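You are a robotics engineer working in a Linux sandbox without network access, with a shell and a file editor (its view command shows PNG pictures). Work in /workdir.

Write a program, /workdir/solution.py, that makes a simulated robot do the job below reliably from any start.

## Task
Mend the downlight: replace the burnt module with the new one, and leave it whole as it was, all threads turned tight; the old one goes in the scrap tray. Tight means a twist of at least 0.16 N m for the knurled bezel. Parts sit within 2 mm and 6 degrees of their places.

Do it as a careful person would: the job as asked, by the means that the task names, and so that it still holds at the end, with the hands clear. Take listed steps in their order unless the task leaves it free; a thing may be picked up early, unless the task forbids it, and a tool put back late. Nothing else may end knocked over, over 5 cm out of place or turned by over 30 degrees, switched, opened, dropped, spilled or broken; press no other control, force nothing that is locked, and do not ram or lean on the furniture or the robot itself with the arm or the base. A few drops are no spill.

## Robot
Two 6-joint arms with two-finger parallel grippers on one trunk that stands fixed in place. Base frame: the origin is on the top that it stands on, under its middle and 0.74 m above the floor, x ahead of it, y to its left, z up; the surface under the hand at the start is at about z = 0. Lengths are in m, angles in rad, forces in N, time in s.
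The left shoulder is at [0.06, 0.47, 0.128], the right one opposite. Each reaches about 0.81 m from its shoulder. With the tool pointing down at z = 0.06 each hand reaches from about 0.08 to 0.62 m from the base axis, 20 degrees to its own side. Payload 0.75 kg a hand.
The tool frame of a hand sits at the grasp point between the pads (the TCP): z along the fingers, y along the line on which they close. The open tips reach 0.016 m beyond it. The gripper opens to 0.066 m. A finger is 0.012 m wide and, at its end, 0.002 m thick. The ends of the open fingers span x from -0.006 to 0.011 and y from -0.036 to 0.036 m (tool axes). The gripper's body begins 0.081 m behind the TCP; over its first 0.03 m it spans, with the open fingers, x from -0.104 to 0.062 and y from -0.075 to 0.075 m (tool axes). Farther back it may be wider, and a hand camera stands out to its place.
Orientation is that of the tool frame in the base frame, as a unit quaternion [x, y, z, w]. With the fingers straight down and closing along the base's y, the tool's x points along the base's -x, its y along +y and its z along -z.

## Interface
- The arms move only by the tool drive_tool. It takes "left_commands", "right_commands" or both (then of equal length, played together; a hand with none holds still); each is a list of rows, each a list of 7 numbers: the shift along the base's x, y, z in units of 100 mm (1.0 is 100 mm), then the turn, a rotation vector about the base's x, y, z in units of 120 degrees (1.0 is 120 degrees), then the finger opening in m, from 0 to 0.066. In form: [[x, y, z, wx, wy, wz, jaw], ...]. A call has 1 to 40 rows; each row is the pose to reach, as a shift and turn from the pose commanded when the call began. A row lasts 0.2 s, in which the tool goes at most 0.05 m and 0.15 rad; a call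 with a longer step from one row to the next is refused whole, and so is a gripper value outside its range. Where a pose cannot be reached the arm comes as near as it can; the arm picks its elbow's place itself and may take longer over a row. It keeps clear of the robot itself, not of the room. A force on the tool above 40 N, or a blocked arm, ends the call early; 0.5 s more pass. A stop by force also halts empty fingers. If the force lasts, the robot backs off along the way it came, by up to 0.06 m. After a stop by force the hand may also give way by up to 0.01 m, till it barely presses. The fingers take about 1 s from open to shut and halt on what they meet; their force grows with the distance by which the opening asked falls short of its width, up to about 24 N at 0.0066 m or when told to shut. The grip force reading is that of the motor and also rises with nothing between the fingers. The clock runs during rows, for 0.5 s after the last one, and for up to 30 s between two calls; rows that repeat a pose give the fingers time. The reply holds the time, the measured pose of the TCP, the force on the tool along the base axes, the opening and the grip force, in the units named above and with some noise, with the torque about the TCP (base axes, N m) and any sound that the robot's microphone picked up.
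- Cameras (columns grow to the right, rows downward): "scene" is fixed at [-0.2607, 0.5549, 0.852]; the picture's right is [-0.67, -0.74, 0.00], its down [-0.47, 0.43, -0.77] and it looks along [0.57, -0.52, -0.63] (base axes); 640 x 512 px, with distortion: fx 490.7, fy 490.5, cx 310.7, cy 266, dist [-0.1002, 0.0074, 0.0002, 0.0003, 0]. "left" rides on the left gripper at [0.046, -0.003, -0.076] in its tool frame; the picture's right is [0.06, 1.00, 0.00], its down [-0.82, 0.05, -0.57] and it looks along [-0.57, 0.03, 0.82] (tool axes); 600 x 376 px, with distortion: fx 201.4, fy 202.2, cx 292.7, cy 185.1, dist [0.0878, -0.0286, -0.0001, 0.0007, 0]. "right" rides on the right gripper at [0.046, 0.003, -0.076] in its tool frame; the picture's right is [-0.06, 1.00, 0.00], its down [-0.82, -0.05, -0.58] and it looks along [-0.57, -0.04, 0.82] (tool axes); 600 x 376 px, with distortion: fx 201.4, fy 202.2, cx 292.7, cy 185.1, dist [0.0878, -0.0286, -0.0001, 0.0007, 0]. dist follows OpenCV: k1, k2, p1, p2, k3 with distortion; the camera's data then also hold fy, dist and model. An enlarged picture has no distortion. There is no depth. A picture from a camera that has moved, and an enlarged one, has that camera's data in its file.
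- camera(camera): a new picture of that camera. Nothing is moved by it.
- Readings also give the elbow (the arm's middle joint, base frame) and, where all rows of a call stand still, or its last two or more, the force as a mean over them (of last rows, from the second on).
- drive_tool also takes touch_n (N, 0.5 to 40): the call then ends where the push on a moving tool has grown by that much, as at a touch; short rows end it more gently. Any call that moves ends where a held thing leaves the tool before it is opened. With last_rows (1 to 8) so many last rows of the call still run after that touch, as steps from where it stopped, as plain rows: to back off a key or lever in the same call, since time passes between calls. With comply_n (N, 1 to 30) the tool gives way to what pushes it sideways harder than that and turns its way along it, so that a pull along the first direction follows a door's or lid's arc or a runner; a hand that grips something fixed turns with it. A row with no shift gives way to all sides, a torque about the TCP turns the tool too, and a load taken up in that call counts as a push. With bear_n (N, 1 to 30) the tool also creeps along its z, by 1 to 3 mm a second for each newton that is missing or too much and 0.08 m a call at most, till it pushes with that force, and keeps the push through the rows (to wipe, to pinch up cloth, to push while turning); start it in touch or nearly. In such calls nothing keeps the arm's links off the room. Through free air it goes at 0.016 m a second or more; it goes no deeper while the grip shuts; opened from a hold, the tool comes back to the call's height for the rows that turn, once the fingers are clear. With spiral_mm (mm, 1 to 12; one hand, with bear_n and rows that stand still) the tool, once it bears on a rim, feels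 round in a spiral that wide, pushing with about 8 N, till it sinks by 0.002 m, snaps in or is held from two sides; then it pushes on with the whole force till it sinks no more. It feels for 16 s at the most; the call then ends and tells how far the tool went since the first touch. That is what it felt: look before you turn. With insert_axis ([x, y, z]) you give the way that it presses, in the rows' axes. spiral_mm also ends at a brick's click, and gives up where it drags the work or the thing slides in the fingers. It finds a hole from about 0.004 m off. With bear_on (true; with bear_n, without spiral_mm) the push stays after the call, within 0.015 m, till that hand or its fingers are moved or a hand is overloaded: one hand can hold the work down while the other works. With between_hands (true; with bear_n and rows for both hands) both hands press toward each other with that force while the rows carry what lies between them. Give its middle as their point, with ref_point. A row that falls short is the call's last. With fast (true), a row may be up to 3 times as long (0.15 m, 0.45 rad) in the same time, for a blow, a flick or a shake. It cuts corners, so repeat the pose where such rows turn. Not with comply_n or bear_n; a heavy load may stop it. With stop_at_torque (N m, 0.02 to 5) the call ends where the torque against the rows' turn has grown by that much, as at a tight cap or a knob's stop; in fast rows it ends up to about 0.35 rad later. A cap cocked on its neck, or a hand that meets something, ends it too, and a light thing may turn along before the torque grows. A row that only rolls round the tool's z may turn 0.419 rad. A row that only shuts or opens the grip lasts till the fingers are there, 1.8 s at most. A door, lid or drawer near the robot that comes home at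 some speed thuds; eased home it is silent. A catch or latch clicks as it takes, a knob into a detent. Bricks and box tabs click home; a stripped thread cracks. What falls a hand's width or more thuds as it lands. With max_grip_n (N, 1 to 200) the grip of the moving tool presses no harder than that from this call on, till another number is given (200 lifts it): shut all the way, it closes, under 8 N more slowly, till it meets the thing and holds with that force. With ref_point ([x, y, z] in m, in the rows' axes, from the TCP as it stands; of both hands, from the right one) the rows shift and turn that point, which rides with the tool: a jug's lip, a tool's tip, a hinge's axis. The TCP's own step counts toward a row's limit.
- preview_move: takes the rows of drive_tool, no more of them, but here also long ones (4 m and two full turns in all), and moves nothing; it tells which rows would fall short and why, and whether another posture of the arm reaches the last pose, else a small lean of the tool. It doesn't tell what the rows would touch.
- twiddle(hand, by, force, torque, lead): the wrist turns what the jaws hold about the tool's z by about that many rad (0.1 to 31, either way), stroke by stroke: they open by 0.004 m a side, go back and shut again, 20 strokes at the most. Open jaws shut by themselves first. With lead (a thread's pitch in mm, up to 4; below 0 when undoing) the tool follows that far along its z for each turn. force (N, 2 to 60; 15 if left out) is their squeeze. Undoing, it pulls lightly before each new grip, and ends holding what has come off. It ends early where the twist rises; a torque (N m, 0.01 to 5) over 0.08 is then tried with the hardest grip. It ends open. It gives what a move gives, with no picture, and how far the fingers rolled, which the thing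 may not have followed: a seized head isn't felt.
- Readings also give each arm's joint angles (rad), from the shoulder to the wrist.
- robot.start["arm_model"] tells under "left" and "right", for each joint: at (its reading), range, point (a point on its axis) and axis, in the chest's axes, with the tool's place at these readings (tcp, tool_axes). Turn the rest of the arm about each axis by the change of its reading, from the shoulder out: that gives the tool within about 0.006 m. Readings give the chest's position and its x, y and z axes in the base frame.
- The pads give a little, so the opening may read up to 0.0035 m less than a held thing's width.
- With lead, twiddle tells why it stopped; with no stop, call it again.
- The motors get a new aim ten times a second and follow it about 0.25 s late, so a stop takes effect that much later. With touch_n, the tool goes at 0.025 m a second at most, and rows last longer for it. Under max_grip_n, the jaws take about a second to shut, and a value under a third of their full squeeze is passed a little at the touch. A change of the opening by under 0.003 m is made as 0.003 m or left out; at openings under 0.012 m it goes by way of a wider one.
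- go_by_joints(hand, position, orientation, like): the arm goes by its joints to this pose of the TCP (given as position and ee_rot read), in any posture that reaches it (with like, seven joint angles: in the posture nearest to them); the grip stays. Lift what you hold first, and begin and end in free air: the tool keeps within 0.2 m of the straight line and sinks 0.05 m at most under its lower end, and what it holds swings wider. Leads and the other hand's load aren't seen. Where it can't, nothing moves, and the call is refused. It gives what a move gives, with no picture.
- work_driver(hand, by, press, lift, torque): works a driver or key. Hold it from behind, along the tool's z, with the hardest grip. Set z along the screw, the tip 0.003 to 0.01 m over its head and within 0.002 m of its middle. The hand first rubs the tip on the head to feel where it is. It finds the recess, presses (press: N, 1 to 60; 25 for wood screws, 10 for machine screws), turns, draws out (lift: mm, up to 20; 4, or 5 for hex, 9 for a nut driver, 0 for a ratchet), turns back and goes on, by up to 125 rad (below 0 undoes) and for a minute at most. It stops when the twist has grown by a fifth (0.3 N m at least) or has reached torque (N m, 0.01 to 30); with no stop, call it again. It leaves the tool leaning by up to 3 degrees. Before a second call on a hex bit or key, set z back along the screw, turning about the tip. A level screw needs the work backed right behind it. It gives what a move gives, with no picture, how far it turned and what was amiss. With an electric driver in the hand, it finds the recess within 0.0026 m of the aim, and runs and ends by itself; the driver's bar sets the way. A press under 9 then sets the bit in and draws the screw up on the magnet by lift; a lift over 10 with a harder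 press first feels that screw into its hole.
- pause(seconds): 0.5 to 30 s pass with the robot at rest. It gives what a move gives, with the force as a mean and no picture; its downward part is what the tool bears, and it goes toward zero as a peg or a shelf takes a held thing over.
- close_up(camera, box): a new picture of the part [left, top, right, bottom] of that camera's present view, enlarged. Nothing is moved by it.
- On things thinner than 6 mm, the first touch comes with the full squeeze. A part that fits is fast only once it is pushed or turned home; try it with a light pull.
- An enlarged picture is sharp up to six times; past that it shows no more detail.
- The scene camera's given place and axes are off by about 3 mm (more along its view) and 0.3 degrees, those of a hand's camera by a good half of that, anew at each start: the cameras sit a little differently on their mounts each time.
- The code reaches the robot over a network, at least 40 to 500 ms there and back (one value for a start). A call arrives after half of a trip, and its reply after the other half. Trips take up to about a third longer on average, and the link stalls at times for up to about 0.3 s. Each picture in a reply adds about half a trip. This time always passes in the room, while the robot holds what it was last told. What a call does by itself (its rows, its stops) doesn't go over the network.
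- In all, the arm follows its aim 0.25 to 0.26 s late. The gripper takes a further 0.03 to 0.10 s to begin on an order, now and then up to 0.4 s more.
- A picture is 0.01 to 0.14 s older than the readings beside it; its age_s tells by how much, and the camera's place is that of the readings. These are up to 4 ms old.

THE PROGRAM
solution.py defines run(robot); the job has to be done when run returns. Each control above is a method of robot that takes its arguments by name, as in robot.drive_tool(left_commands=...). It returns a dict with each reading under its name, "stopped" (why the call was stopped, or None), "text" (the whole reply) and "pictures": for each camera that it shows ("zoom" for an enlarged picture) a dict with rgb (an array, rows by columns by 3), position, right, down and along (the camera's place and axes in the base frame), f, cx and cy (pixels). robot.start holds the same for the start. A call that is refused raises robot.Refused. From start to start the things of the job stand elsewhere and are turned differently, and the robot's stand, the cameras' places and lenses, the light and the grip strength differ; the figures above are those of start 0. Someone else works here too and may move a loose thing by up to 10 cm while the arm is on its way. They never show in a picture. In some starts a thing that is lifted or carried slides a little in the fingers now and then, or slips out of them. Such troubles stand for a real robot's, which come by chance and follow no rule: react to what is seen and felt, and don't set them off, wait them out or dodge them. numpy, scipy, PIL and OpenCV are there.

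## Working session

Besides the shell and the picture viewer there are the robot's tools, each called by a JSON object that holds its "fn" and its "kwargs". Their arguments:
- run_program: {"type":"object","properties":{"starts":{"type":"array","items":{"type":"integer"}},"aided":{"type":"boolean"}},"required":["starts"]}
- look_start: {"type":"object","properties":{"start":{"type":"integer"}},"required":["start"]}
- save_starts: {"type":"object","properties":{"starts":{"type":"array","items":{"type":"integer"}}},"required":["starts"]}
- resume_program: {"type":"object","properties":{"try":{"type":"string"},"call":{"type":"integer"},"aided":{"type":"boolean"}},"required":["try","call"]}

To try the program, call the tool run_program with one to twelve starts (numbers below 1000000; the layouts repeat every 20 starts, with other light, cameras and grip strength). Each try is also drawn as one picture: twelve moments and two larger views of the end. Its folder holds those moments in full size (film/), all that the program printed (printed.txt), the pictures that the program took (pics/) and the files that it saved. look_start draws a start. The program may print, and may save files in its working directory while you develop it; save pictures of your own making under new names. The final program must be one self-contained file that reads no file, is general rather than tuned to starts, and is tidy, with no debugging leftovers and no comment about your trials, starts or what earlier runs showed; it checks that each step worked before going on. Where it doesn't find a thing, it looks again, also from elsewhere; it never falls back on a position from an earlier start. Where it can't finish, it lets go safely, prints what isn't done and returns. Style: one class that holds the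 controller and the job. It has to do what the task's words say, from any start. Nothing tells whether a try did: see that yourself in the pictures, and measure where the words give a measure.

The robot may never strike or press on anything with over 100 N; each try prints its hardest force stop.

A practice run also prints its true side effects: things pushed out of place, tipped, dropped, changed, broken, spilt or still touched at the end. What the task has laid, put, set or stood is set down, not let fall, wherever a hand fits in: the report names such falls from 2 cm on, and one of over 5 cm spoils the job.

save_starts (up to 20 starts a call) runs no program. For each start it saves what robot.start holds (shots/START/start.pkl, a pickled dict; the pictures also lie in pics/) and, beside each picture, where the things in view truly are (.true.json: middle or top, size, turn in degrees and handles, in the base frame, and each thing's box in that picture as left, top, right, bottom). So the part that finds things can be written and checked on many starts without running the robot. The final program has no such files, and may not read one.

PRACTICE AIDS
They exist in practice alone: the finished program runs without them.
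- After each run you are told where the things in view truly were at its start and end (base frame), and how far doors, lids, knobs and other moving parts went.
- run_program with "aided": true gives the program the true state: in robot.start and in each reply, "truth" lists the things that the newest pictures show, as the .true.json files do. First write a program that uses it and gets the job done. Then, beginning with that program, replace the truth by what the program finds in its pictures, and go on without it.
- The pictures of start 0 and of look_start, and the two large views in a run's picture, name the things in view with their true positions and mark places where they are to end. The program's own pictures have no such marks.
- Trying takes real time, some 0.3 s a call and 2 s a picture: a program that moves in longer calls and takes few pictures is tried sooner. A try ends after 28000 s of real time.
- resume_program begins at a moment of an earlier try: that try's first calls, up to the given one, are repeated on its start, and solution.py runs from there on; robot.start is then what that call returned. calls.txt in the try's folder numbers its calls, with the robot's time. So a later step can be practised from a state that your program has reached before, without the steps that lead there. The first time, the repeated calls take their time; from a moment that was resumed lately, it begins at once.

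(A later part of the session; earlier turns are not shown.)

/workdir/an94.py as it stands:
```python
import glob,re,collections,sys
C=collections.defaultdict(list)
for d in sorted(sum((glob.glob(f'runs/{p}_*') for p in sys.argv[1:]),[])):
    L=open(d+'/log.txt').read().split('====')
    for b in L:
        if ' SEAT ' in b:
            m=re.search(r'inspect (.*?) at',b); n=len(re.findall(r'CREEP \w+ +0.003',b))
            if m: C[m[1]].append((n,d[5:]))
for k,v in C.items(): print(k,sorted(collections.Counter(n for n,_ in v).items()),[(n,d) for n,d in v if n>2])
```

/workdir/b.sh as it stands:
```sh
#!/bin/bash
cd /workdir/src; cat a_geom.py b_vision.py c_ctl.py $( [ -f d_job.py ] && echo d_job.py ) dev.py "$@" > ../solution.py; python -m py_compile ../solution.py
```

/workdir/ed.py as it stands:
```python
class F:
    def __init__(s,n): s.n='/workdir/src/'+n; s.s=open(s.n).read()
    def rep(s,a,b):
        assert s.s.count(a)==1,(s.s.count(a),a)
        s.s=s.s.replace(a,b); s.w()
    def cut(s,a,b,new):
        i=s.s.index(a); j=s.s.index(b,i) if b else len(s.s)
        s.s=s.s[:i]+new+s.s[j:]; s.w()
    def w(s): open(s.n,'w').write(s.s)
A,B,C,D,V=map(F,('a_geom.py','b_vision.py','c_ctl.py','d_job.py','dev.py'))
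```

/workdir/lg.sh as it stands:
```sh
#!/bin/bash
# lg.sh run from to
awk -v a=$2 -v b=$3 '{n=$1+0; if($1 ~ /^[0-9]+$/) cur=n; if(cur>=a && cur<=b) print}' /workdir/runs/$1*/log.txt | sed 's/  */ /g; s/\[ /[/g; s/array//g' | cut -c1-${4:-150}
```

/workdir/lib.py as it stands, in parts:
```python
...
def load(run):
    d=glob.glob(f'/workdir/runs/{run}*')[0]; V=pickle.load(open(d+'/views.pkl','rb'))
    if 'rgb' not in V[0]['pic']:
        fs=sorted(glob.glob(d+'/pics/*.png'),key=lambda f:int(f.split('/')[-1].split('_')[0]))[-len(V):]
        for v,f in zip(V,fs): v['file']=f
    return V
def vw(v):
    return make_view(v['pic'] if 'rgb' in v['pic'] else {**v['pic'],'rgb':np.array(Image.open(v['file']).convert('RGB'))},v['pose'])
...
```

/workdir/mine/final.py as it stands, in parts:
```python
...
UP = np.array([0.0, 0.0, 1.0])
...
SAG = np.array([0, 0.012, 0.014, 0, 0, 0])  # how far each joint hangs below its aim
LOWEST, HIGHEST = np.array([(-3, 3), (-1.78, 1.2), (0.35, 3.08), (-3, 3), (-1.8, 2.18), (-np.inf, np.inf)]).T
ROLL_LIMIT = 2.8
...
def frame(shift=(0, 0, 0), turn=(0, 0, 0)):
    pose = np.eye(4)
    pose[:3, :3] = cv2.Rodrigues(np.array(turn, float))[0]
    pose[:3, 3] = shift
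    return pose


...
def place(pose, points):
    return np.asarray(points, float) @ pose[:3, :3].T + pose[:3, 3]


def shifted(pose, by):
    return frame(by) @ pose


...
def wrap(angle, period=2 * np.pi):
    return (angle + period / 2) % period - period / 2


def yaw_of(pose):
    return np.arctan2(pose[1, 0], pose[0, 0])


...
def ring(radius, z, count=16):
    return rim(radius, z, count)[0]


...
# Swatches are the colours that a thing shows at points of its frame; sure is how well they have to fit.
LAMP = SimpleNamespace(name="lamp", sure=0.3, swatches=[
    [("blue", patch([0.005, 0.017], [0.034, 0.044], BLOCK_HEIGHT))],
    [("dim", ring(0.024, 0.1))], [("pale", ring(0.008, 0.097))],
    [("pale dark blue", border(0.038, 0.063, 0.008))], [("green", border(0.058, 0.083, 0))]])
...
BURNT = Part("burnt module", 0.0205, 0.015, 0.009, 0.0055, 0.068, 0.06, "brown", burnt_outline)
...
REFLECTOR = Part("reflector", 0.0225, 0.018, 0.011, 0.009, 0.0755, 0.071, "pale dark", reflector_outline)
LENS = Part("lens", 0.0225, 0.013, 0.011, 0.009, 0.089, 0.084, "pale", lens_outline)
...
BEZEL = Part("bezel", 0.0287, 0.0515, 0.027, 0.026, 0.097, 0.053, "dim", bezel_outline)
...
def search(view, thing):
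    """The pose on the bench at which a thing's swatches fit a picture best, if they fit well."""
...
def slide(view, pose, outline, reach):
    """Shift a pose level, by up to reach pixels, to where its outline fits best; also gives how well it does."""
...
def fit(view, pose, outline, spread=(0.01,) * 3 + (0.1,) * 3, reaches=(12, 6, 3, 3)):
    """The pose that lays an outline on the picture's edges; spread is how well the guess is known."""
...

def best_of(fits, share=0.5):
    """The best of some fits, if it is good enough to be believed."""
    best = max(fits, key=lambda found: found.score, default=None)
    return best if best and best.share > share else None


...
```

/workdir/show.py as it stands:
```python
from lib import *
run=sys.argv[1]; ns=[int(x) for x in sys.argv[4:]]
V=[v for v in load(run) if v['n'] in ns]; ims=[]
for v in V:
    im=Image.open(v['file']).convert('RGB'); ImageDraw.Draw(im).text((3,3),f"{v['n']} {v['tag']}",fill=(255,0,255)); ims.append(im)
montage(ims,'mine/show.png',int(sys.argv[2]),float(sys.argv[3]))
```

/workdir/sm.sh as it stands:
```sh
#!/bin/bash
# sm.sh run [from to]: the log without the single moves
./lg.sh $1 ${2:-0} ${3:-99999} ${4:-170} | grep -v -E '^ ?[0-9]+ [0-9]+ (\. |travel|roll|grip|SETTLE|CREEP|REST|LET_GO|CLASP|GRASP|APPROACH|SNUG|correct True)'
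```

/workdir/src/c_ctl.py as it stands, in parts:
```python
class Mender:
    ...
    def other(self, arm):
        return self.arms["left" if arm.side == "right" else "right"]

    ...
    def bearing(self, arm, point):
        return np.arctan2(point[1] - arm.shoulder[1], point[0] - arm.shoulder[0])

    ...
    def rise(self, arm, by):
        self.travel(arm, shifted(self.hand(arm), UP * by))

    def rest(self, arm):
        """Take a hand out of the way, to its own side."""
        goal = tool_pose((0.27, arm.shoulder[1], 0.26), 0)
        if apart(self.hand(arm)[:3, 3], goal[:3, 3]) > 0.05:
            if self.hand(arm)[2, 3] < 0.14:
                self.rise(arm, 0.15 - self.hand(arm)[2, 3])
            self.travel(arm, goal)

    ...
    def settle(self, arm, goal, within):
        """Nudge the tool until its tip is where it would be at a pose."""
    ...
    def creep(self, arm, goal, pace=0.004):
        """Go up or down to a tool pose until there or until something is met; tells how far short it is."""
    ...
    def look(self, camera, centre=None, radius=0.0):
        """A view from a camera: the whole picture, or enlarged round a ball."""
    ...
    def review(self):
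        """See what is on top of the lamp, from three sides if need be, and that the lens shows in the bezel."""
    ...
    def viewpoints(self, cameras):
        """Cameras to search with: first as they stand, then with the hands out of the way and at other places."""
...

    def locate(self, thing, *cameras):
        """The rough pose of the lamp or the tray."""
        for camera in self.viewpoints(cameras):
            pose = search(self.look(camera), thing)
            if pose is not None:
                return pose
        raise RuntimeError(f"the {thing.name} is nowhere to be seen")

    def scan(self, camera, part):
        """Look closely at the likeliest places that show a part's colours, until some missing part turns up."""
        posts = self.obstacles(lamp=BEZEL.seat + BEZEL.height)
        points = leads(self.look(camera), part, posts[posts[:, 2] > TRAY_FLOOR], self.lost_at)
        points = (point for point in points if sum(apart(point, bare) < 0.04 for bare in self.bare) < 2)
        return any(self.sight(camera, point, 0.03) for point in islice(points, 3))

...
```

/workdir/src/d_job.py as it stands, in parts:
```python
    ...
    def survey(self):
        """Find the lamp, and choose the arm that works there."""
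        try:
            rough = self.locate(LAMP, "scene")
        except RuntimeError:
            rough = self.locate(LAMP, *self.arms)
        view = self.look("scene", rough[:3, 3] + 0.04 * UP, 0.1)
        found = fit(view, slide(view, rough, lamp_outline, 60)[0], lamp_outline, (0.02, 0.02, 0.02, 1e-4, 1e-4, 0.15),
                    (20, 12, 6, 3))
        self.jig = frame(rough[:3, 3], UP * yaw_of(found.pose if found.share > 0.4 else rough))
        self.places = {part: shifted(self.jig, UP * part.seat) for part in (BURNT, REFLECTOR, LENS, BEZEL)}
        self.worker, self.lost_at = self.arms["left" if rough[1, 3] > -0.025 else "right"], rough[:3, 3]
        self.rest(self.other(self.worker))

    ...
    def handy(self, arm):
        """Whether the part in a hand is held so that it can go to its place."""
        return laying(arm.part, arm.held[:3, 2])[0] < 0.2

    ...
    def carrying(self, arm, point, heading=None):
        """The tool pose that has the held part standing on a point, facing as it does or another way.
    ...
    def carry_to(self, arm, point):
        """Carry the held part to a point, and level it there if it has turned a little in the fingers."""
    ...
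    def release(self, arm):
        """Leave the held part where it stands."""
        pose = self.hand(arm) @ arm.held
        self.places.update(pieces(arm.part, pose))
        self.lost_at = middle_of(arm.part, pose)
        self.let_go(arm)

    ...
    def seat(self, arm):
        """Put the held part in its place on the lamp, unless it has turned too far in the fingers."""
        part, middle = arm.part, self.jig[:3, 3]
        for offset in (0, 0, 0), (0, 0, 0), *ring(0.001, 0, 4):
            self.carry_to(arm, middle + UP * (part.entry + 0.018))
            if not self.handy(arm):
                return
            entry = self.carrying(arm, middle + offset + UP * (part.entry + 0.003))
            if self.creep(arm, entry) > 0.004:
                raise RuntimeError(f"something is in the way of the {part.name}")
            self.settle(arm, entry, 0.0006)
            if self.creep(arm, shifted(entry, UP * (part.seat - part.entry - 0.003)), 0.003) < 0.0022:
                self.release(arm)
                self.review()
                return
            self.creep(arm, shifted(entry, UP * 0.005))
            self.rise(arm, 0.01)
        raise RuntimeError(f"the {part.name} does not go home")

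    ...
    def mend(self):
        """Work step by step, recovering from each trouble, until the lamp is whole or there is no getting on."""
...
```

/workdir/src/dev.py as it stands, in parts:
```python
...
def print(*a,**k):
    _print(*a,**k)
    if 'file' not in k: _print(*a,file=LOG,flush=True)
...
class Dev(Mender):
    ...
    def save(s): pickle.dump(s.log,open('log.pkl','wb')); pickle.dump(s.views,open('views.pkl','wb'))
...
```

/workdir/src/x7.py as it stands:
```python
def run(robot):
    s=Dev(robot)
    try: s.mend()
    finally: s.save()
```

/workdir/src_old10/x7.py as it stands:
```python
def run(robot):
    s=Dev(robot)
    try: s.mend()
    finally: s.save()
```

```bash
cd /workdir; python - <<'E'
from ed import *
B.rep('''def best_of(fits, share=0.5):''','''def fit_lamp(view, rough):
    """The pose of the lamp on the bench, if it is made out near a rough one."""
    guess = slide(view, rough, lamp_outline, 60)[0]
    found = fit(view, guess, lamp_outline, (0.02, 0.02, 0.02, 0.03, 0.03, 0.15), (20, 12, 6, 3))
    foot, ray = found.pose[:3, 3], (found.pose - view.pose)[:3, 3]
    return frame(foot - ray * foot[2] / ray[2], UP * yaw_of(found.pose)) if found.share > 0.5 else None


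def best_of(fits, share=0.5):''')
B.rep('name="lamp", sure=0.3','name="lamp", sure=0.17')
C.cut('    def locate(self','    def scan(self','''    def locate(self, thing, *cameras):
        """The pose of the lamp or the tray."""
        for camera in self.viewpoints(cameras):
            pose = search(self.look(camera), thing)
            if pose is not None and thing is LAMP:
                pose = fit_lamp(self.look(camera, pose[:3, 3] + 0.04 * UP, 0.1), pose)
            if pose is not None:
                return pose
        raise RuntimeError(f"the {thing.name} is nowhere to be seen")

''')
D.cut('        try:\n            rough = self.locate','        self.rest(self.other(self.worker))','''        try:
            self.jig = self.locate(LAMP, "scene")
        except RuntimeError:
            self.jig = self.locate(LAMP, *self.arms)
        self.places = {part: shifted(self.jig, UP * part.seat) for part in (BURNT, REFLECTOR, LENS, BEZEL)}
        self.worker, self.lost_at = self.arms["left" if self.jig[1, 3] > -0.025 else "right"], self.jig[:3, 3]
''')
D.cut('        part, middle = arm.part, self.jig[:3, 3]\n        for offset in (0, 0, 0), (0','        raise RuntimeError(f"the {part.name} does not go home")','''        part, middle = arm.part, self.jig[:3, 3]
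        offsets = np.array([(0, 0, 0), *-ring(0.001, 0, 4), (0, 0, 0)]) - (DRIFT, 0, 0)
        for point in place(frame(middle, UP * self.bearing(arm, middle)), offsets):
            self.carry_to(arm, middle + UP * (part.entry + 0.018))
            if not self.handy(arm):
                return
            entry = self.carrying(arm, point + UP * (part.entry + 0.003))
            if self.creep(arm, entry) < 0.004:
                self.settle(arm, entry, 0.0006)
                if self.creep(arm, shifted(entry, UP * (part.seat - part.entry - 0.003)), 0.003) < 0.0022:
                    self.release(arm)
                    return self.review()
                self.creep(arm, shifted(entry, UP * 0.005))
            self.rise(arm, 0.01)
''')
A.rep('''LOWEST, HIGHEST =''','''DRIFT = 0.0004  # how far a hand gives outward as it goes down
LOWEST, HIGHEST =''')
E
cat > an93.py <<'E'
from lib import *
seen=set(); R=[]
for d in sorted(glob.glob('runs/04[0-4]_*')+glob.glob('runs/03*_*'),reverse=True):
    s=int(d.split('start')[1])
    if s in seen: continue
    try: V=load(d[5:])
    except Exception as e: continue
    J=[v['jig'] for v in V if v.get('jig') is not None]
    Z=[v for v in V if v['jig'] is None and v['centre'] is not None]
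    if not J or V[0]['n']>1 or not Z: continue
    seen.add(s); view=vw(Z[0])
    for dy in (-10,0,10):
        rough=frame(J[0][:3,3],UP*np.radians(dy+round(np.degrees(yaw_of(J[0]))/10)*10))
        f=fit(view, slide(view, rough, lamp_outline, 60)[0], lamp_outline, (0.02, 0.02, 0.02, .03, .03, 0.15),(20, 12, 6, 3))
        p=f.pose[:3,3]; e=view.pose[:3,3]; g=e+(p-e)*(e[2]/(e[2]-p[2]))
        tr=np.array([round((g[0]-.017)/.05)*.05+.017,round(g[1]/.05)*.05,0])
        R.append((f.share,s,dy,np.degrees(wrap(yaw_of(f.pose),np.pi)),norm(rough[:3,3]-tr)*1e3,norm(g-tr)*1e3))
for r in sorted(R)[:22]: print('%.2f %d %d yaw %.1f rough %.1f fit %.1f'%r)
R=np.array(R); print(len(R),np.percentile(R[R[:,0]>.5,3:],[0,5,50,95,100],axis=0))
E
time python an93.py
```

```text
0.53 36 0 yaw -0.1 rough 2.2 fit 2.5
0.53 36 10 yaw -0.1 rough 2.2 fit 2.5
0.53 36 -10 yaw -0.1 rough 2.2 fit 2.5
0.57 112 10 yaw -0.2 rough 20.0 fit 9.6
0.57 112 0 yaw -0.2 rough 20.0 fit 9.6
0.57 112 -10 yaw -0.2 rough 20.0 fit 9.6
0.70 81 10 yaw 0.1 rough 5.4 fit 6.3
0.70 81 0 yaw 0.1 rough 5.4 fit 6.3
0.70 81 -10 yaw 0.1 rough 5.4 fit 6.3
0.71 29 10 yaw 0.0 rough 12.8 fit 10.6
0.71 29 0 yaw 0.0 rough 12.8 fit 10.6
0.71 29 -10 yaw 0.0 rough 12.8 fit 10.6
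0.72 78 -10 yaw -0.1 rough 2.2 fit 1.6
0.72 78 0 yaw -0.1 rough 2.2 fit 1.6
0.72 78 10 yaw -0.1 rough 2.2 fit 1.6
0.75 94 -10 yaw 0.3 rough 32.2 fit 10.0
0.75 94 0 yaw 0.3 rough 32.2 fit 10.0
0.75 94 10 yaw 0.3 rough 32.2 fit 10.0
0.82 52 10 yaw -0.0 rough 9.3 fit 10.8
0.82 52 -10 yaw -0.0 rough 9.3 fit 10.8
0.82 52 0 yaw -0.0 rough 9.3 fit 10.8
0.83 75 10 yaw 0.1 rough 13.2 fit 11.2
285 [[-0.43  0.75  0.37]
 [-0.33  2.15  1.65]
 [-0.01  7.28  6.81]
 [ 0.34 15.52 12.71]
 [ 0.63 32.2  21.01]]
real	1m17.558s
user	1m29.624s
sys	0m4.782s
```

```bash
cd /workdir; sed -i 's/UP \* yaw_of(found.pose)) if found.share > 0.5 else None/UP * yaw_of(found.pose)) if found.share > 0.45 else None/' src/b_vision.py; ./b.sh x7.py; cat > src/x12.py <<'E'
class Blind(Dev):
    def locate(s,thing,*c):
        if thing is LAMP and c==('scene',): raise RuntimeError('blind')
        return super().locate(thing,*c)
def run(robot):
    s=Blind(robot)
    try: s.mend()
    finally: s.save()
E
```

```text
(no output)
```

{"fn": "run_program", "kwargs": {"starts": [94,112,116,114,36,102,76,124]}}

```text
start 94: the program ran to its end; ended at 660 s after 480 calls; force stops 0; side effects: none; picture: runs/045_start94/film.png
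truly, at the start (base frame, m): new module middle [0.271, 0.043, 0.008], turned 126.0 degrees; frosted lens middle [0.367, 0.0, 0.091], turned -90.0 degrees; knurled bezel middle [0.367, 0.0, 0.074], turned -90.0 degrees; scrap tray top [0.357, 0.285, 0.004], turned -87.0 degrees; scrap tray middle [0.357, 0.285, 0.018], turned -87.0 degrees; leaflet middle [0.602, -0.004, 0.133], turned -97.0 degrees
truly, at the end (base frame, m): frosted lens middle [0.367, -0.001, 0.091], turned -93.0 degrees; knurled bezel middle [0.367, 0.0, 0.074], turned 54.0 degrees; burnt module middle [0.355, 0.285, 0.012], turned -65.0 degrees; scrap tray top [0.357, 0.285, 0.004], turned -87.0 degrees; scrap tray middle [0.357, 0.285, 0.018], turned -87.0 degrees
Trouble: the bezel is not in the hand as it should be.
The bezel is down and holds a twist of over 0.27 N m.
The downlight is mended.

start 112: the program ran to its end; ended at 445 s after 358 calls; force stops 0; side effects: none; picture: runs/045_start112/film.png
truly, at the start (base frame, m): new module middle [0.142, -0.062, 0.008], turned -130.0 degrees; frosted lens middle [0.367, 0.0, 0.091], turned -90.0 degrees; knurled bezel middle [0.367, 0.0, 0.074], turned -90.0 degrees; scrap tray top [0.357, 0.285, 0.004], turned -87.0 degrees; scrap tray middle [0.357, 0.285, 0.018], turned -87.0 degrees; leaflet middle [0.618, 0.061, 0.133], turned -93.0 degrees
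truly, at the end (base frame, m): frosted lens middle [0.367, -0.001, 0.091], turned -90.0 degrees; knurled bezel middle [0.367, 0.0, 0.075], turned 94.0 degrees; burnt module middle [0.356, 0.286, 0.012], turned -65.0 degrees; scrap tray top [0.357, 0.285, 0.004], turned -87.0 degrees; scrap tray middle [0.357, 0.285, 0.018], turned -87.0 degrees
The bezel is down and holds a twist of over 0.24 N m.
The downlight is mended.

start 116: the program ran to its end; ended at 512 s after 372 calls; force stops 0; side effects: none; picture: runs/045_start116/film.png
truly, at the start (base frame, m): new module middle [0.449, 0.077, 0.008], turned -47.0 degrees; frosted lens middle [0.367, 0.0, 0.091], turned -90.0 degrees; knurled bezel middle [0.367, 0.0, 0.074], turned -90.0 degrees; scrap tray top [0.357, 0.285, 0.004], turned -87.0 degrees; leaflet middle [0.608, -0.119, 0.133], turned -88.0 degrees; scrap tray middle [0.357, 0.285, 0.018], turned -87.0 degrees
truly, at the end (base frame, m): frosted lens middle [0.367, 0.0, 0.091], turned -93.0 degrees; knurled bezel middle [0.367, 0.0, 0.075], turned 109.0 degrees; burnt module middle [0.357, 0.285, 0.012], turned -64.0 degrees; scrap tray top [0.357, 0.285, 0.004], turned -87.0 degrees; scrap tray middle [0.357, 0.285, 0.018], turned -87.0 degrees
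Trouble: the hand does not get to its place.
The bezel is down and holds a twist of over 0.24 N m.
The downlight is mended.

start 114: the program ran to its end; ended at 538 s after 360 calls; force stops 0; side effects: none; picture: runs/045_start114/film.png
truly, at the start (base frame, m): new module middle [0.271, 0.043, 0.008], turned 126.0 degrees; frosted lens middle [0.367, 0.0, 0.091], turned -90.0 degrees; knurled bezel middle [0.367, 0.0, 0.074], turned -90.0 degrees; scrap tray top [0.357, 0.285, 0.004], turned -87.0 degrees; scrap tray middle [0.357, 0.285, 0.018], turned -87.0 degrees; leaflet middle [0.602, -0.004, 0.133], turned -97.0 degrees
truly, at the end (base frame, m): frosted lens middle [0.367, 0.0, 0.091], turned -91.0 degrees; knurled bezel middle [0.367, 0.0, 0.075], turned 153.0 degrees; burnt module middle [0.357, 0.284, 0.012], turned -67.0 degrees; scrap tray top [0.357, 0.285, 0.004], turned -87.0 degrees; scrap tray middle [0.357, 0.285, 0.018], turned -87.0 degrees
The bezel is down and holds a twist of over 0.25 N m.
The downlight is mended.

start 36: the program ran to its end; ended at 452 s after 356 calls; force stops 0; side effects: none; picture: runs/045_start36/film.png
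truly, at the start (base frame, m): new module middle [0.449, 0.077, 0.008], turned -47.0 degrees; frosted lens middle [0.367, 0.0, 0.091], turned -90.0 degrees; knurled bezel middle [0.367, 0.0, 0.074], turned -90.0 degrees; scrap tray top [0.357, 0.285, 0.004], turned -87.0 degrees; scrap tray middle [0.357, 0.285, 0.018], turned -87.0 degrees; leaflet middle [0.608, -0.119, 0.133], turned -88.0 degrees
truly, at the end (base frame, m): frosted lens middle [0.367, -0.001, 0.091], turned -91.0 degrees; knurled bezel middle [0.367, 0.0, 0.074], turned 61.0 degrees; burnt module middle [0.357, 0.284, 0.012], turned -66.0 degrees; scrap tray top [0.357, 0.285, 0.004], turned -87.0 degrees; scrap tray middle [0.357, 0.285, 0.018], turned -87.0 degrees
The bezel is down and holds a twist of over 0.26 N m.
The downlight is mended.

start 102: the program ran to its end; ended at 563 s after 383 calls; force stops 0; side effects: none; picture: runs/045_start102/film.png
truly, at the start (base frame, m): new module middle [0.09, -0.259, 0.008], turned 104.0 degrees; frosted lens middle [0.267, -0.1, 0.091], turned -90.0 degrees; knurled bezel middle [0.267, -0.1, 0.074], turned -90.0 degrees; scrap tray top [0.257, 0.185, 0.004], turned -87.0 degrees; leaflet middle [0.481, -0.191, 0.133], turned -99.0 degrees; scrap tray middle [0.257, 0.185, 0.018], turned -87.0 degrees
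truly, at the end (base frame, m): round reflector middle [0.268, -0.1, 0.08], turned -89.0 degrees; frosted lens middle [0.268, -0.1, 0.09], turned -88.0 degrees; knurled bezel middle [0.267, -0.1, 0.075], turned 109.0 degrees; burnt module middle [0.255, 0.185, 0.012], turned -53.0 degrees; scrap tray top [0.257, 0.185, 0.004], turned -87.0 degrees; scrap tray middle [0.257, 0.185, 0.018], turned -87.0 degrees; leaflet middle [0.481, -0.191, 0.133], turned -99.0 degrees; screw holder middle [0.167, 0.76, 0.008], turned -90.0 degrees
The bezel is down and holds a twist of over 0.27 N m.
The downlight is mended.

start 76: the program ran to its end; ended at 471 s after 372 calls; force stops 0; side effects: none; picture: runs/045_start76/film.png
truly, at the start (base frame, m): new module middle [0.449, 0.077, 0.008], turned -47.0 degrees; frosted lens middle [0.367, 0.0, 0.091], turned -90.0 degrees; knurled bezel middle [0.367, 0.0, 0.074], turned -90.0 degrees; scrap tray top [0.357, 0.285, 0.004], turned -87.0 degrees; scrap tray middle [0.357, 0.285, 0.018], turned -87.0 degrees; leaflet middle [0.608, -0.118, 0.133], turned -88.0 degrees
truly, at the end (base frame, m): frosted lens middle [0.367, -0.001, 0.091], turned -88.0 degrees; knurled bezel middle [0.367, 0.0, 0.075], turned 110.0 degrees; scrap tray middle [0.357, 0.285, 0.018], turned -87.0 degrees
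The bezel is down and holds a twist of over 0.26 N m.
The downlight is mended.

start 124: the program ran to its end; ended at 511 s after 365 calls; force stops 0; side effects: none; picture: runs/045_start124/film.png
truly, at the start (base frame, m): new module middle [0.181, -0.297, 0.008], turned -129.0 degrees; frosted lens middle [0.317, -0.05, 0.091], turned -90.0 degrees; knurled bezel middle [0.317, -0.05, 0.074], turned -90.0 degrees; scrap tray top [0.307, 0.235, 0.004], turned -87.0 degrees; leaflet middle [0.499, -0.163, 0.133], turned -81.0 degrees; scrap tray middle [0.307, 0.235, 0.018], turned -87.0 degrees
truly, at the end (base frame, m): frosted lens middle [0.316, -0.049, 0.091], turned -89.0 degrees; knurled bezel middle [0.317, -0.05, 0.075], turned 115.0 degrees; burnt module middle [0.306, 0.233, 0.012], turned -46.0 degrees; scrap tray top [0.307, 0.235, 0.004], turned -87.0 degrees; scrap tray middle [0.307, 0.235, 0.018], turned -87.0 degrees; leaflet middle [0.499, -0.163, 0.133], turned -81.0 degrees
The bezel is down and holds a twist of over 0.25 N m.
The downlight is mended.
```

```bash
cd /workdir; python an94.py 045; ./sm.sh 045_start76 | grep -E 'sight.*burnt' | cut -c1-170; n=$(grep -B1 Trouble runs/045_start116/log.txt | head -1 | awk '{print $1}'); ./lg.sh 045_start116 $((n-28)) $((n+3)) 150;  n=$(grep -B1 Trouble runs/045_start94/log.txt | head -1 | awk '{print $1}'); ./sm.sh 045_start94 $((n-20)) $((n+90)) | cut -c1-150
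```

```text
new module [(1, 7), (2, 1)] []
reflector with its lens [(1, 8)] []
bezel [(1, 7), (2, 1)] []
140 200 sight left [365.47 5.47 67.5 ] ['burn'] share 0.83 score 132 burnt module at [-0.44 0.1 59.69] tilt 0.1 yaw -180.0
173 242 sight left [356.07 291.18 12.46] ['burn'] share 0.70 score 90 burnt module at [356.57 290.8 4.43] tilt 0.1 yaw -120.0
 16 37 travel err [-1.8 1.1 0.3] l [-71.2 15.2 140.2] tilt [21.6 -3.9] q6 -1.13 F [1.7, -3.0, -0.4] M [-0.01, 0.01, -0.06] w 0.0659
 17 37 correct True share 0.99 [0.75 0.87 -0.83 2.63 0.59 0.11]
 18 43 travel err [0.6 -0.2 3.4] l [14.8 69.1 143.4] tilt [-3.9 -21.8] q6 1.12 F [-2.4, 1.7, -0.1] M [0.02, -0.05, 0.0] w 0.0659
 19 43 correct True share 0.85 [-0.89 -1.24 -0.06 -2.27 2.16 -0.3 ]
 20 46 travel err [-2. -0.3 -1.6] l [-4.8 3.9 123.4] tilt [-0.5 0. ] q6 2.00 F [-3.6, 4.9, -2.0] M [0.0, 0.01, 0.04] w 0.0659
 21 46 correct True share 0.83 [0.1 -0.25 -0.01 -0.66 -1.1 0.54]
 22 55 travel err [-2.2 1.5 -3.9] l [-5. 5.8 121.1] tilt [-0.2 0.4] q6 -2.00 F [1.8, -0.7, -1.0] M [0.02, 0.0, -0.01] w 0.0659
 23 55 correct True share 0.93 [-0.04 0.06 0.7 -1.57 -0.46 -0.11]
 24 60 travel err [-1. -0.5 -1.6] l [-3.9 3.7 123.4] tilt [-0.4 -0.1] q6 0.00 F [-1.8, 2.3, -1.7] M [-0.01, -0.04, 0.03] w 0.0659
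 25 60 correct True share 0.95 [-0.09 0.03 0.41 -0. 0.29 -0.04]
 25 60 ==== step {'burn': [366, 9, 68, 0], 'refl': [366, 9, 80, 0], 'lens': [366, 9, 91, 0], 'beze': [366, 9, 79, 0], 'new ': [444, 62, 8, 2]}
 25 60 UNSCREW
 25 60 CLASP left 0.0485 2.8
 26 61 travel err [1.8 0. 5.1] l [1.9 -0.1 120.6] tilt [0.6 -0.4] q6 -0.01 F [-2.2, 3.9, -0.5] M [0.02, 0.04, -0.05] w 0.0659
 27 64 roll 2.81 l [2. -0.7 120.4] tilt [0.5 -0.4] q6 2.79 F [-1.6, 3.1, -0.1] M [0.02, -0.01, 0.03] w 0.0659
 28 64 travel err [-0.8 1. -5.7] l [-0.9 1.1 99.8] tilt [-0.4 0.5] q6 2.80 F [4.2, -6.9, 1.4] M [0.01, 0.01, 0.01] w 0.0659
 28 64 CREEP left 0.007
 29 65 . -7.0 l [-1. -0.3 94.5] tilt [-0.3 0.2] q6 2.81 F [3.7, -6.3, 0.4] M [0.03, 0.03, 0.05] w 0.0659
 30 66 . -7.0 l [-0.6 -0.6 86.7] tilt [-0.3 0.2] q6 2.81 F [4.4, -7.4, 1.9] M [0.04, -0.01, 0.06] w 0.0659
 31 67 . -7.0 l [-0.3 -0.8 80.7] tilt [-0.3 0.1] q6 2.82 F [3.2, -5.9, 1.4] M [0.05, 0.01, -0.05] w 0.0659
 32 68 . -5.2 l [-1. 0.6 73.3] tilt [-0.2 0.1] q6 2.81 F [3.2, -5.5, 0.0] M [0.01, -0.01, -0.04] w 0.0659
 32 68 SETTLE left 0.001
 33 69 . 1.3 l [1.1 -0.9 76.3] tilt [0.4 -0.4] q6 2.80 F [0.3, -0.7, -1.0] M [0.0, 0.04, -0.04] w 0.0659
 34 70 . -0.0 l [-0. 1.9 73.6] tilt [0.2 0.2] q6 2.80 F [3.7, -6.0, 0.3] M [0.01, 0.06, -0.04] w 0.0659
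 35 71 . 1.1 l [0.7 0.6 77.3] tilt [0.4 -0.3] q6 2.79 F [-0.6, 2.0, -0.2] M [-0.01, 0.01, -0.05] w 0.0659
 36 72 . -1.1 l [-0.3 -0.4 77.4] tilt [0.5 -0.4] q6 2.79 F [-1.8, 2.6, -0.9] M [-0.07, 0.02, -0.01] w 0.0659
 37 73 . -1.1 l [-1.2 -0. 76.1] tilt [0.3 -0.2] q6 2.80 F [2.3, -4.0, 0.6] M [0.05, 0.0, 0.02] w 0.0659
 38 74 . -0.0 l [-1.6 0.8 76.1] tilt [0.1 -0.1] q6 2.80 F [-2.2, 4.2, -1.6] M [-0.01, -0.01, 0.02] w 0.0659
 39 74 . -0.0 l [-0.6 -0.7 80.1] tilt [0.4 -0.4] q6 2.80 F [-3.4, 4.6, -0.9] M [-0.05, -0.03, 0.03] w 0.0659
 40 75 . -2.7 l [0.3 -0.7 78.1] tilt [0.5 -0.4] q6 2.80 F [2.1, -2.0, 0.4] M [0.08, 0.01, 0.05] w 0.0659
 41 76 . -1.5 l [0.3 -0.5 77.5] tilt [0.3 -0.3] q6 2.80 F [-3.5, 3.5, -0.3] M [-0.03, -0.02, 0.05] w 0.0659
 42 77 . -1.2 l [-0.1 0.4 73.1] tilt [-0.2 0.1] q6 2.80 F [2.2, -4.2, 1.2] M [0.05, 0.02, 0.04] w 0.0659
 43 78 . 1.4 l [0.5 -0.1 82.9] tilt [0.1 -0.2] q6 2.81 F [-3.9, 4.3, -1.0] M [0.01, -0.05, 0.03] w 0.0659
 44 79 . -4.4 l [1.1 -0.5 81.3] tilt [0.2 -0.2] q6 2.81 F [1.7, -2.8, 1.6] M [0.04, 0.0, -0.02] w 0.0659
Trouble: the hand does not get to its place.
 44 79 ==== recover {'burn': [366, 9, 68, 0], 'refl': [366, 9, 80, 0], 'lens': [366, 9, 91, 0], 'beze': [366, 9, 79, 0], 'new ': [444, 62, 8, 2]}
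 46 82 LET_GO left
 46 82 CREEP left 0.008
 47 82 . 8.0 l [1.3 -0.7 86.8] tilt [0.2 -0.3] q6 2.81 F [-3.2, 4.9, -0.9] M [-0.01, 0.01, -0.02] w 0.0659
273 401 REVIEW
275 402 sight left [376.91 0.84 0. ] ['new ', 'refl', 'lens', 'refl'] share 0.97 score 221 reflector with its lens at [-0.46 -0.73 70.85] tilt 0.2 yaw
275 402 ==== step {'beze': [239, 120, 26, 0], 'burn': [364, 286, 13, 0], 'new ': [376, 0, 67, 0], 'refl': [376, 0, 80, 0], 'lens': [376, 0, 90, 0]}
275 402 TAKE bezel
277 406 sight left [238.71 119.85 25.75] ['beze'] share 0.98 score 160 bezel at [238.37 119.93 0.01] tilt 0.2 yaw 180.0
290 420 inspect None
Trouble: the bezel is not in the hand as it should be.
290 420 ==== recover {'burn': [364, 286, 13, 0], 'new ': [376, 0, 67, 0], 'refl': [376, 0, 80, 0], 'lens': [376, 0, 90, 0]}
292 424 UNLOAD left
314 446 REVIEW
316 448 sight left [376.91 0.84 0. ] ['new ', 'refl', 'lens', 'refl', 'beze', 'beze', 'beze', 'beze'] share 0.95 score 215 reflector with its lens at 
316 448 ==== step {'burn': [364, 286, 13, 0], 'new ': [376, 0, 67, 0], 'refl': [376, 0, 80, 0], 'lens': [376, 0, 90, 0]}
316 448 FIND
316 448 scan scene bezel
318 448 sight scene [187.62 54.38 0. ] ['beze'] share 0.98 score 157 bezel at [186.69 52.14 1.25] tilt 0.2 yaw 180.0
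318 448 ==== step {'burn': [364, 286, 13, 0], 'new ': [376, 0, 67, 0], 'refl': [376, 0, 80, 0], 'lens': [376, 0, 90, 0], 'beze': [187, 52, 26, 0]}
318 448 TAKE bezel
320 456 sight left [186.69 52.14 25.83] ['beze'] share 0.99 score 160 bezel at [188.25 51.08 -0.44] tilt 0.3 yaw 0.0
332 469 inspect bezel at [185.59 49.78 11.68] tilt 0.3 yaw -0.1 d [-1.39 -0.15 -0.03] 0.4
332 469 ==== step {'burn': [364, 286, 13, 0], 'new ': [376, 0, 67, 0], 'refl': [376, 0, 80, 0], 'lens': [376, 0, 90, 0]}
332 469 SEAT left
335 474 inspect bezel at [2.19 1.98 113.04] tilt 0.6 yaw 17.4 d [0.17 -1.21 0.25] 0.0
377 514 inspect bezel at [1.33 -0. 109.7 ] tilt 0.2 yaw 17.3 d [-0.46 -0.26 -5.14] 0.3
```

```bash
cd /workdir; ./lg.sh 045_start94 277 292 150; ./lg.sh 045_start94 335 392 120 | cut -c1-120; python show.py 045_start94 3 .8 290 332 335
```

```text
277 406 correct True share 0.98 [0.01 0.01 0.08 0.01 -0.17 -0.01]
277 406 sight left [238.71 119.85 25.75] ['beze'] share 0.98 score 160 bezel at [238.37 119.93 0.01] tilt 0.2 yaw 180.0
277 406 GRASP left bezel 
278 408 travel err [0.5 1.6 -0.4] l [-138. 120.7 63.1] tilt [6.4 -12.5] q6 -0.04 F [-1.1, 2.4, -0.9] M [0.0, 0.05, 0.08] w 0.066
278 408 CREEP left 0.007
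279 410 . -7.0 l [-138.8 116.1 58. ] tilt [6.8 -13.4] q6 -0.04 F [0.6, -0.2, 0.8] M [0.03, 0.04, 0.05] w 0.066
280 410 . -7.0 l [-140.5 118.9 50. ] tilt [6.6 -13.1] q6 -0.04 F [0.2, -0.5, 1.9] M [0.07, 0.04, 0.04] w 0.066
281 412 . -7.0 l [-138.9 118.7 42.8] tilt [6.2 -13.2] q6 -0.03 F [0.2, -1.3, 2.4] M [0.04, -0.01, 0.03] w 0.066
282 412 . -7.0 l [-137.6 119.6 36.1] tilt [6.6 -12.5] q6 -0.06 F [1.5, -0.6, 1.8] M [0.04, -0.01, 0.0] w 0.066
283 413 . -7.0 l [-139.5 119. 28.3] tilt [6.6 -12.5] q6 -0.06 F [-0.4, -1.5, 2.0] M [0.04, 0.0, -0.04] w 0.066
284 414 . -1.3 l [-139.5 118.6 26.7] tilt [6.5 -12.6] q6 -0.05 F [-0.1, -1.4, 1.2] M [0.03, 0.03, -0.01] w 0.066
284 414 SETTLE left 0.001
285 415 . 0.0 l [-139.3 118.8 26.5] tilt [6.5 -12.6] q6 -0.06 F [-0.5, -0.9, 0.7] M [0.05, 0.04, 0.02] w 0.066
286 417 grip l [-138.6 119.3 26.1] tilt [6.2 -12.6] q6 -0.04 F [-1.8, 0.2, 6.1] M [0.18, -0.05, 0.05] w 0.0553
286 417 CREEP left 0.005
287 418 . 5.0 l [-138.9 121.1 4.1] tilt [0.5 -1.3] q6 -0.04 F [-1.2, 1.0, -1.9] M [-0.01, -0.01, 0.04] w 0.0553
288 419 . 5.0 l [-136.8 117.8 9.1] tilt [-0.2 -0.2] q6 -0.05 F [1.6, -2.8, -0.7] M [0.03, 0.01, -0.04] w 0.0563
289 420 . 2.9 l [-139.4 118.9 11.7] tilt [-0.3 0. ] q6 -0.06 F [2.6, -2.8, -2.5] M [-0.04, -0.01, -0.07] w 0.0554
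290 420 inspect None
Trouble: the bezel is not in the hand as it should be.
290 420 ==== recover {'burn': [364, 286, 13, 0], 'new ': [376, 0, 67, 0], 'refl': [376, 0, 80, 0], 'lens': [376, 0, 90, 0]}
292 424 UNLOAD left
292 424 CREEP left 0.008
335 474 inspect bezel at [2.19 1.98 113.04] tilt 0.6 yaw 17.4 d [0.17 -1.21 0.25] 0.0
335 474 CREEP left 
336 475 . -4.0 l [2.4 -0.6 112.2] tilt [-0.5 0.2] q6 -0.04 F [1.8, -2.6, 1.0] M [0.07, -0.04, -0.04] w 0.0554
337 476 . -4.0 l [-0.8 -0.4 109.7] tilt [-0. -0.] q6 -0.04 F [1.8, -3.0, 0.6] M [0.04, 0.0, -0.01] w 0.0554
338 477 . -4.0 l [-2.2 -0.1 104.3] tilt [0.1 -0.2] q6 -0.04 F [1.0, -2.7, -0.2] M [0.01, 0.01, 0.05] w 0.0554
339 478 . -4.0 l [-1.2 -0.5 100.7] tilt [0. 0.1] q6 -0.03 F [0.9, -2.7, 0.4] M [0.04, 0.0, 0.05] w 0.0554
339 478 SETTLE left 0.0006
340 479 . -0.0 l [0.6 1.1 100.2] tilt [0.1 0.1] q6 -0.02 F [2.0, -0.9, -0.1] M [0.0, -0.01, 0.02] w 0.0554
341 480 . -0.0 l [-0. 1.8 100.1] tilt [0.1 -0.2] q6 -0.03 F [-2.9, 3.7, -1.6] M [-0.05, -0.05, -0.04] w 0.0554
342 481 . -0.0 l [-0. 1.5 99.7] tilt [0.3 -0.2] q6 -0.03 F [-3.1, 5.4, -1.9] M [-0.06, -0.04, -0.02] w 0.0554
343 482 . 0.0 l [0. 0.6 99.7] tilt [0.3 -0.2] q6 -0.03 F [-3.1, 5.4, -2.9] M [-0.05, 0.0, -0.08] w 0.0554
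343 482 CREEP left 0.003
344 483 . -3.0 l [0.9 -1.4 99.6] tilt [-0. 0.2] q6 -0.03 F [1.1, -1.5, 2.0] M [0.04, 0.03, -0.02] w 0.0554
345 484 . -3.0 l [-0.7 -0.2 96. ] tilt [0.3 -0.2] q6 -0.03 F [2.7, -4.0, 0.6] M [0.07, 0.04, -0.03] w 0.0553
346 485 . -3.0 l [-1.4 0.6 92.6] tilt [0.3 -0.4] q6 -0.03 F [1.4, -1.9, -0.1] M [0.03, -0.02, 0.03] w 0.0553
347 486 . -3.0 l [-0.8 -0.1 89.8] tilt [0. -0.1] q6 -0.03 F [0.9, -1.8, 0.3] M [0.04, 0.01, 0.04] w 0.0553
348 487 . -3.0 l [-0.7 -0.7 87.5] tilt [0.1 0.1] q6 -0.03 F [2.0, -1.8, 0.7] M [0.01, 0.04, 0.03] w 0.0553
349 488 . -3.0 l [-0.7 0.8 84. ] tilt [0.2 -0.1] q6 -0.02 F [1.6, -1.6, 0.7] M [0.04, 0.01, 0.01] w 0.0553
350 489 . -3.0 l [0.2 -0.6 81.9] tilt [-0.1 0.4] q6 -0.02 F [1.0, -1.2, 1.0] M [0.01, 0.0, 0.02] w 0.0553
351 490 . -3.0 l [-0.1 -0. 79.5] tilt [0. 0.3] q6 -0.02 F [0.7, -1.2, 0.1] M [0.06, 0.04, 0.02] w 0.0553
352 491 . -3.0 l [-0.2 1.3 74.9] tilt [0.1 0.1] q6 -0.02 F [1.0, -2.5, 0.3] M [0.08, 0.02, 0.06] w 0.0553
353 492 . -3.0 l [0.5 1. 71.4] tilt [-0.1 0.4] q6 -0.02 F [1.1, -0.7, 1.8] M [0.02, 0.05, -0.01] w 0.0553
354 493 . -3.0 l [0.3 -0. 68.5] tilt [-0.2 0.4] q6 -0.02 F [0.0, -0.4, 1.0] M [0.09, 0.0, -0.04] w 0.0553
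355 494 . -3.0 l [-0.8 1.6 63.8] tilt [0.4 -0.3] q6 -0.03 F [-2.5, 5.0, -1.2] M [-0.05, -0.01, -0.07] w 0.0553
356 494 . -3.0 l [0.2 0.4 61.8] tilt [0.3 -0.5] q6 -0.03 F [-2.9, 4.6, -1.0] M [0.04, 0.06, -0.03] w 0.0553
357 495 . -3.0 l [0.6 -0.3 59.6] tilt [0. -0.5] q6 -0.04 F [2.1, -3.3, -0.3] M [-0.02, -0.03, -0.03] w 0.0554
358 496 . -3.0 l [0.7 -0.1 58.7] tilt [-0.1 -0.3] q6 -0.04 F [3.9, -2.9, 3.4] M [0.01, 0.0, -0.01] w 0.0553
359 497 . -3.0 l [0.1 1. 57.8] tilt [-0.3 -0.1] q6 -0.03 F [3.1, -2.1, 5.0] M [0.15, -0.01, 0.06] w 0.0556
359 497 CREEP left 
360 498 . 4.0 l [0.1 1.1 57.8] tilt [-0.2 -0.3] q6 -0.04 F [0.0, 1.7, -4.2] M [-0.16, -0.19, 0.01] w 0.0554
361 499 . 4.0 l [-0.8 1.2 61.6] tilt [0.1 -0.4] q6 -0.04 F [-0.7, 2.3, -2.1] M [-0.02, -0.11, 0.01] w 0.0553
362 500 . 4.0 l [-2.4 -0.1 65.6] tilt [0.2 -0.5] q6 -0.03 F [-2.2, 4.2, -2.9] M [-0.05, -0.04, -0.03] w 0.0553
363 501 . 4.0 l [-2.1 -0.6 68.8] tilt [0.5 -0.3] q6 -0.03 F [-1.6, 2.9, -1.9] M [-0.01, -0.02, 0.04] w 0.0553
364 502 . 4.0 l [-1.9 -0.8 69. ] tilt [0.6 -0.2] q6 -0.03 F [1.3, -1.5, -0.4] M [0.03, 0.08, 0.04] w 0.0553
365 503 . 4.0 l [-0.2 -0.2 69.9] tilt [-0.2 -0.1] q6 -0.03 F [3.8, -6.3, -0.7] M [0.03, 0.06, 0.03] w 0.0553
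366 504 . 4.0 l [-0.6 1.1 72.6] tilt [0.1 -0.4] q6 -0.03 F [-1.3, 1.5, -3.1] M [-0.03, 0.01, 0.04] w 0.0553
367 505 . 4.0 l [0.2 0.1 77.4] tilt [-0. -0.3] q6 -0.03 F [-1.4, 2.1, -2.5] M [0.01, 0.02, 0.01] w 0.0553
368 506 . 4.0 l [0.4 0.7 81.6] tilt [-0. -0.6] q6 -0.03 F [-1.0, 1.2, -1.5] M [-0.07, -0.02, -0.05] w 0.0553
369 507 . 4.0 l [0.5 0.4 86.1] tilt [0. -0.5] q6 -0.03 F [1.7, -1.9, -1.9] M [0.07, 0.01, -0.05] w 0.0553
370 508 . 4.0 l [-0.4 0.3 88.5] tilt [0.2 -0.4] q6 -0.03 F [0.6, 0.5, -2.1] M [-0.03, -0.05, -0.04] w 0.0553
371 509 . 4.0 l [-0.3 0.6 93.2] tilt [0.2 -0.4] q6 -0.03 F [-0.1, 0.2, -3.3] M [0.02, -0.06, -0.05] w 0.0553
372 510 . 4.0 l [-0.8 0.9 96.4] tilt [0.1 -0.5] q6 -0.04 F [-0.7, 0.1, -2.9] M [-0.01, -0.03, -0.04] w 0.0553
373 511 . 4.0 l [-0.3 0.1 100.8] tilt [0. -0.4] q6 -0.03 F [-0.4, -0.1, -2.6] M [-0.03, -0.05, -0.04] w 0.0553
374 512 . 4.0 l [-0.4 0.3 105.6] tilt [0.1 -0.4] q6 -0.03 F [-0.5, 0.3, -2.0] M [-0.03, -0.01, 0.05] w 0.0553
375 513 travel err [0.2 -0.6 3.8] l [0.7 -1.7 146.8] tilt [0.1 -0.3] q6 -0.04 F [-0.9, -0.1, -3.2] M [-0.05, -0.04, -0.0
376 514 travel err [1.8 0.3 -0.1] l [2.6 -0.9 142.3] tilt [-0.1 0.1] q6 -0.03 F [4.0, -5.7, 0.5] M [0.03, 0.04, 0.05] w 
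377 514 inspect bezel at [1.33 -0. 109.7 ] tilt 0.2 yaw 17.3 d [-0.46 -0.26 -5.14] 0.3
377 514 CREEP left 
378 516 . -4.0 l [0.8 2.1 104.6] tilt [0.1 0.1] q6 -0.03 F [3.5, -5.5, -0.1] M [0.08, 0.03, -0.07] w 0.0553
379 517 . -4.0 l [-1.8 1.1 100.8] tilt [0.1 0.1] q6 -0.04 F [3.9, -5.3, 0.1] M [0.05, 0.06, -0.04] w 0.0553
379 517 SETTLE left 0.0006
380 518 . -0.0 l [-2. 1.2 100.8] tilt [0.1 0.1] q6 -0.04 F [-1.0, 1.9, -2.5] M [-0.04, -0.02, 0.04] w 0.0553
381 519 . -0.0 l [-1.1 1.5 101. ] tilt [0.1 0.1] q6 -0.03 F [-1.7, 2.4, -1.0] M [0.02, 0.04, 0.06] w 0.0553
381 519 CREEP left 0.003
382 520 . -3.0 l [-0.3 0.6 98.9] tilt [-0.1 0.4] q6 -0.03 F [2.3, -3.9, 0.3] M [0.08, 0.03, 0.07] w 0.0553
383 520 . -3.0 l [-0.4 1.2 96.7] tilt [-0. 0.3] q6 -0.03 F [2.7, -4.7, -0.3] M [0.05, 0.05, 0.0] w 0.0553
384 521 . -3.0 l [-0.5 1.2 93.5] tilt [-0.1 0.4] q6 -0.03 F [3.2, -4.4, -0.2] M [0.05, 0.03, -0.01] w 0.0553
385 522 . -3.0 l [-0.7 1.3 91.4] tilt [-0.1 0.4] q6 -0.03 F [1.9, -3.9, 0.5] M [0.05, 0.04, -0.03] w 0.0553
386 523 . -3.0 l [-0.1 0.3 89.8] tilt [-0.2 0.7] q6 -0.03 F [3.0, -3.6, 0.5] M [0.02, 0.04, -0.01] w 0.0553
387 524 . -3.0 l [-0.9 2.1 85.8] tilt [-0.1 0.4] q6 -0.03 F [3.3, -2.6, 0.3] M [0.04, 0.02, -0.07] w 0.0553
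388 525 . -3.0 l [-0.3 1.5 83.4] tilt [-0.3 0.5] q6 -0.03 F [2.4, -1.2, -0.3] M [0.04, 0.04, -0.02] w 0.0553
389 526 . -3.0 l [-1.4 2.1 82.8] tilt [-0.1 0.4] q6 -0.03 F [-2.2, 4.9, -2.7] M [-0.05, -0.05, -0.02] w 0.0553
390 527 . -3.0 l [-0.4 0.7 80.5] tilt [-0.1 0.2] q6 -0.03 F [-3.3, 4.3, -1.2] M [0.0, 0.05, -0.04] w 0.0553
391 528 . -3.0 l [-0.5 -0.1 80. ] tilt [-0.1 0.4] q6 -0.03 F [2.3, -2.6, -1.3] M [0.04, 0.03, -0.05] w 0.0553
392 529 . -3.0 l [-1. 0.6 77.5] tilt [-0.1 0.2] q6 -0.03 F [2.0, -3.3, 0.3] M [0.05, 0.03, 0.02] w 0.0553
```

View /workdir/mine/show.png

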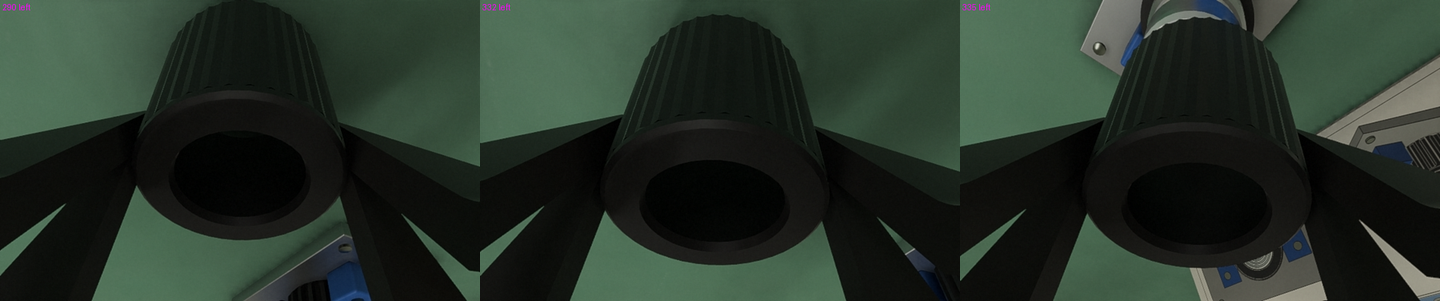

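```bash
cd /workdir; ./b.sh x12.py
```

```text
(no output)
```

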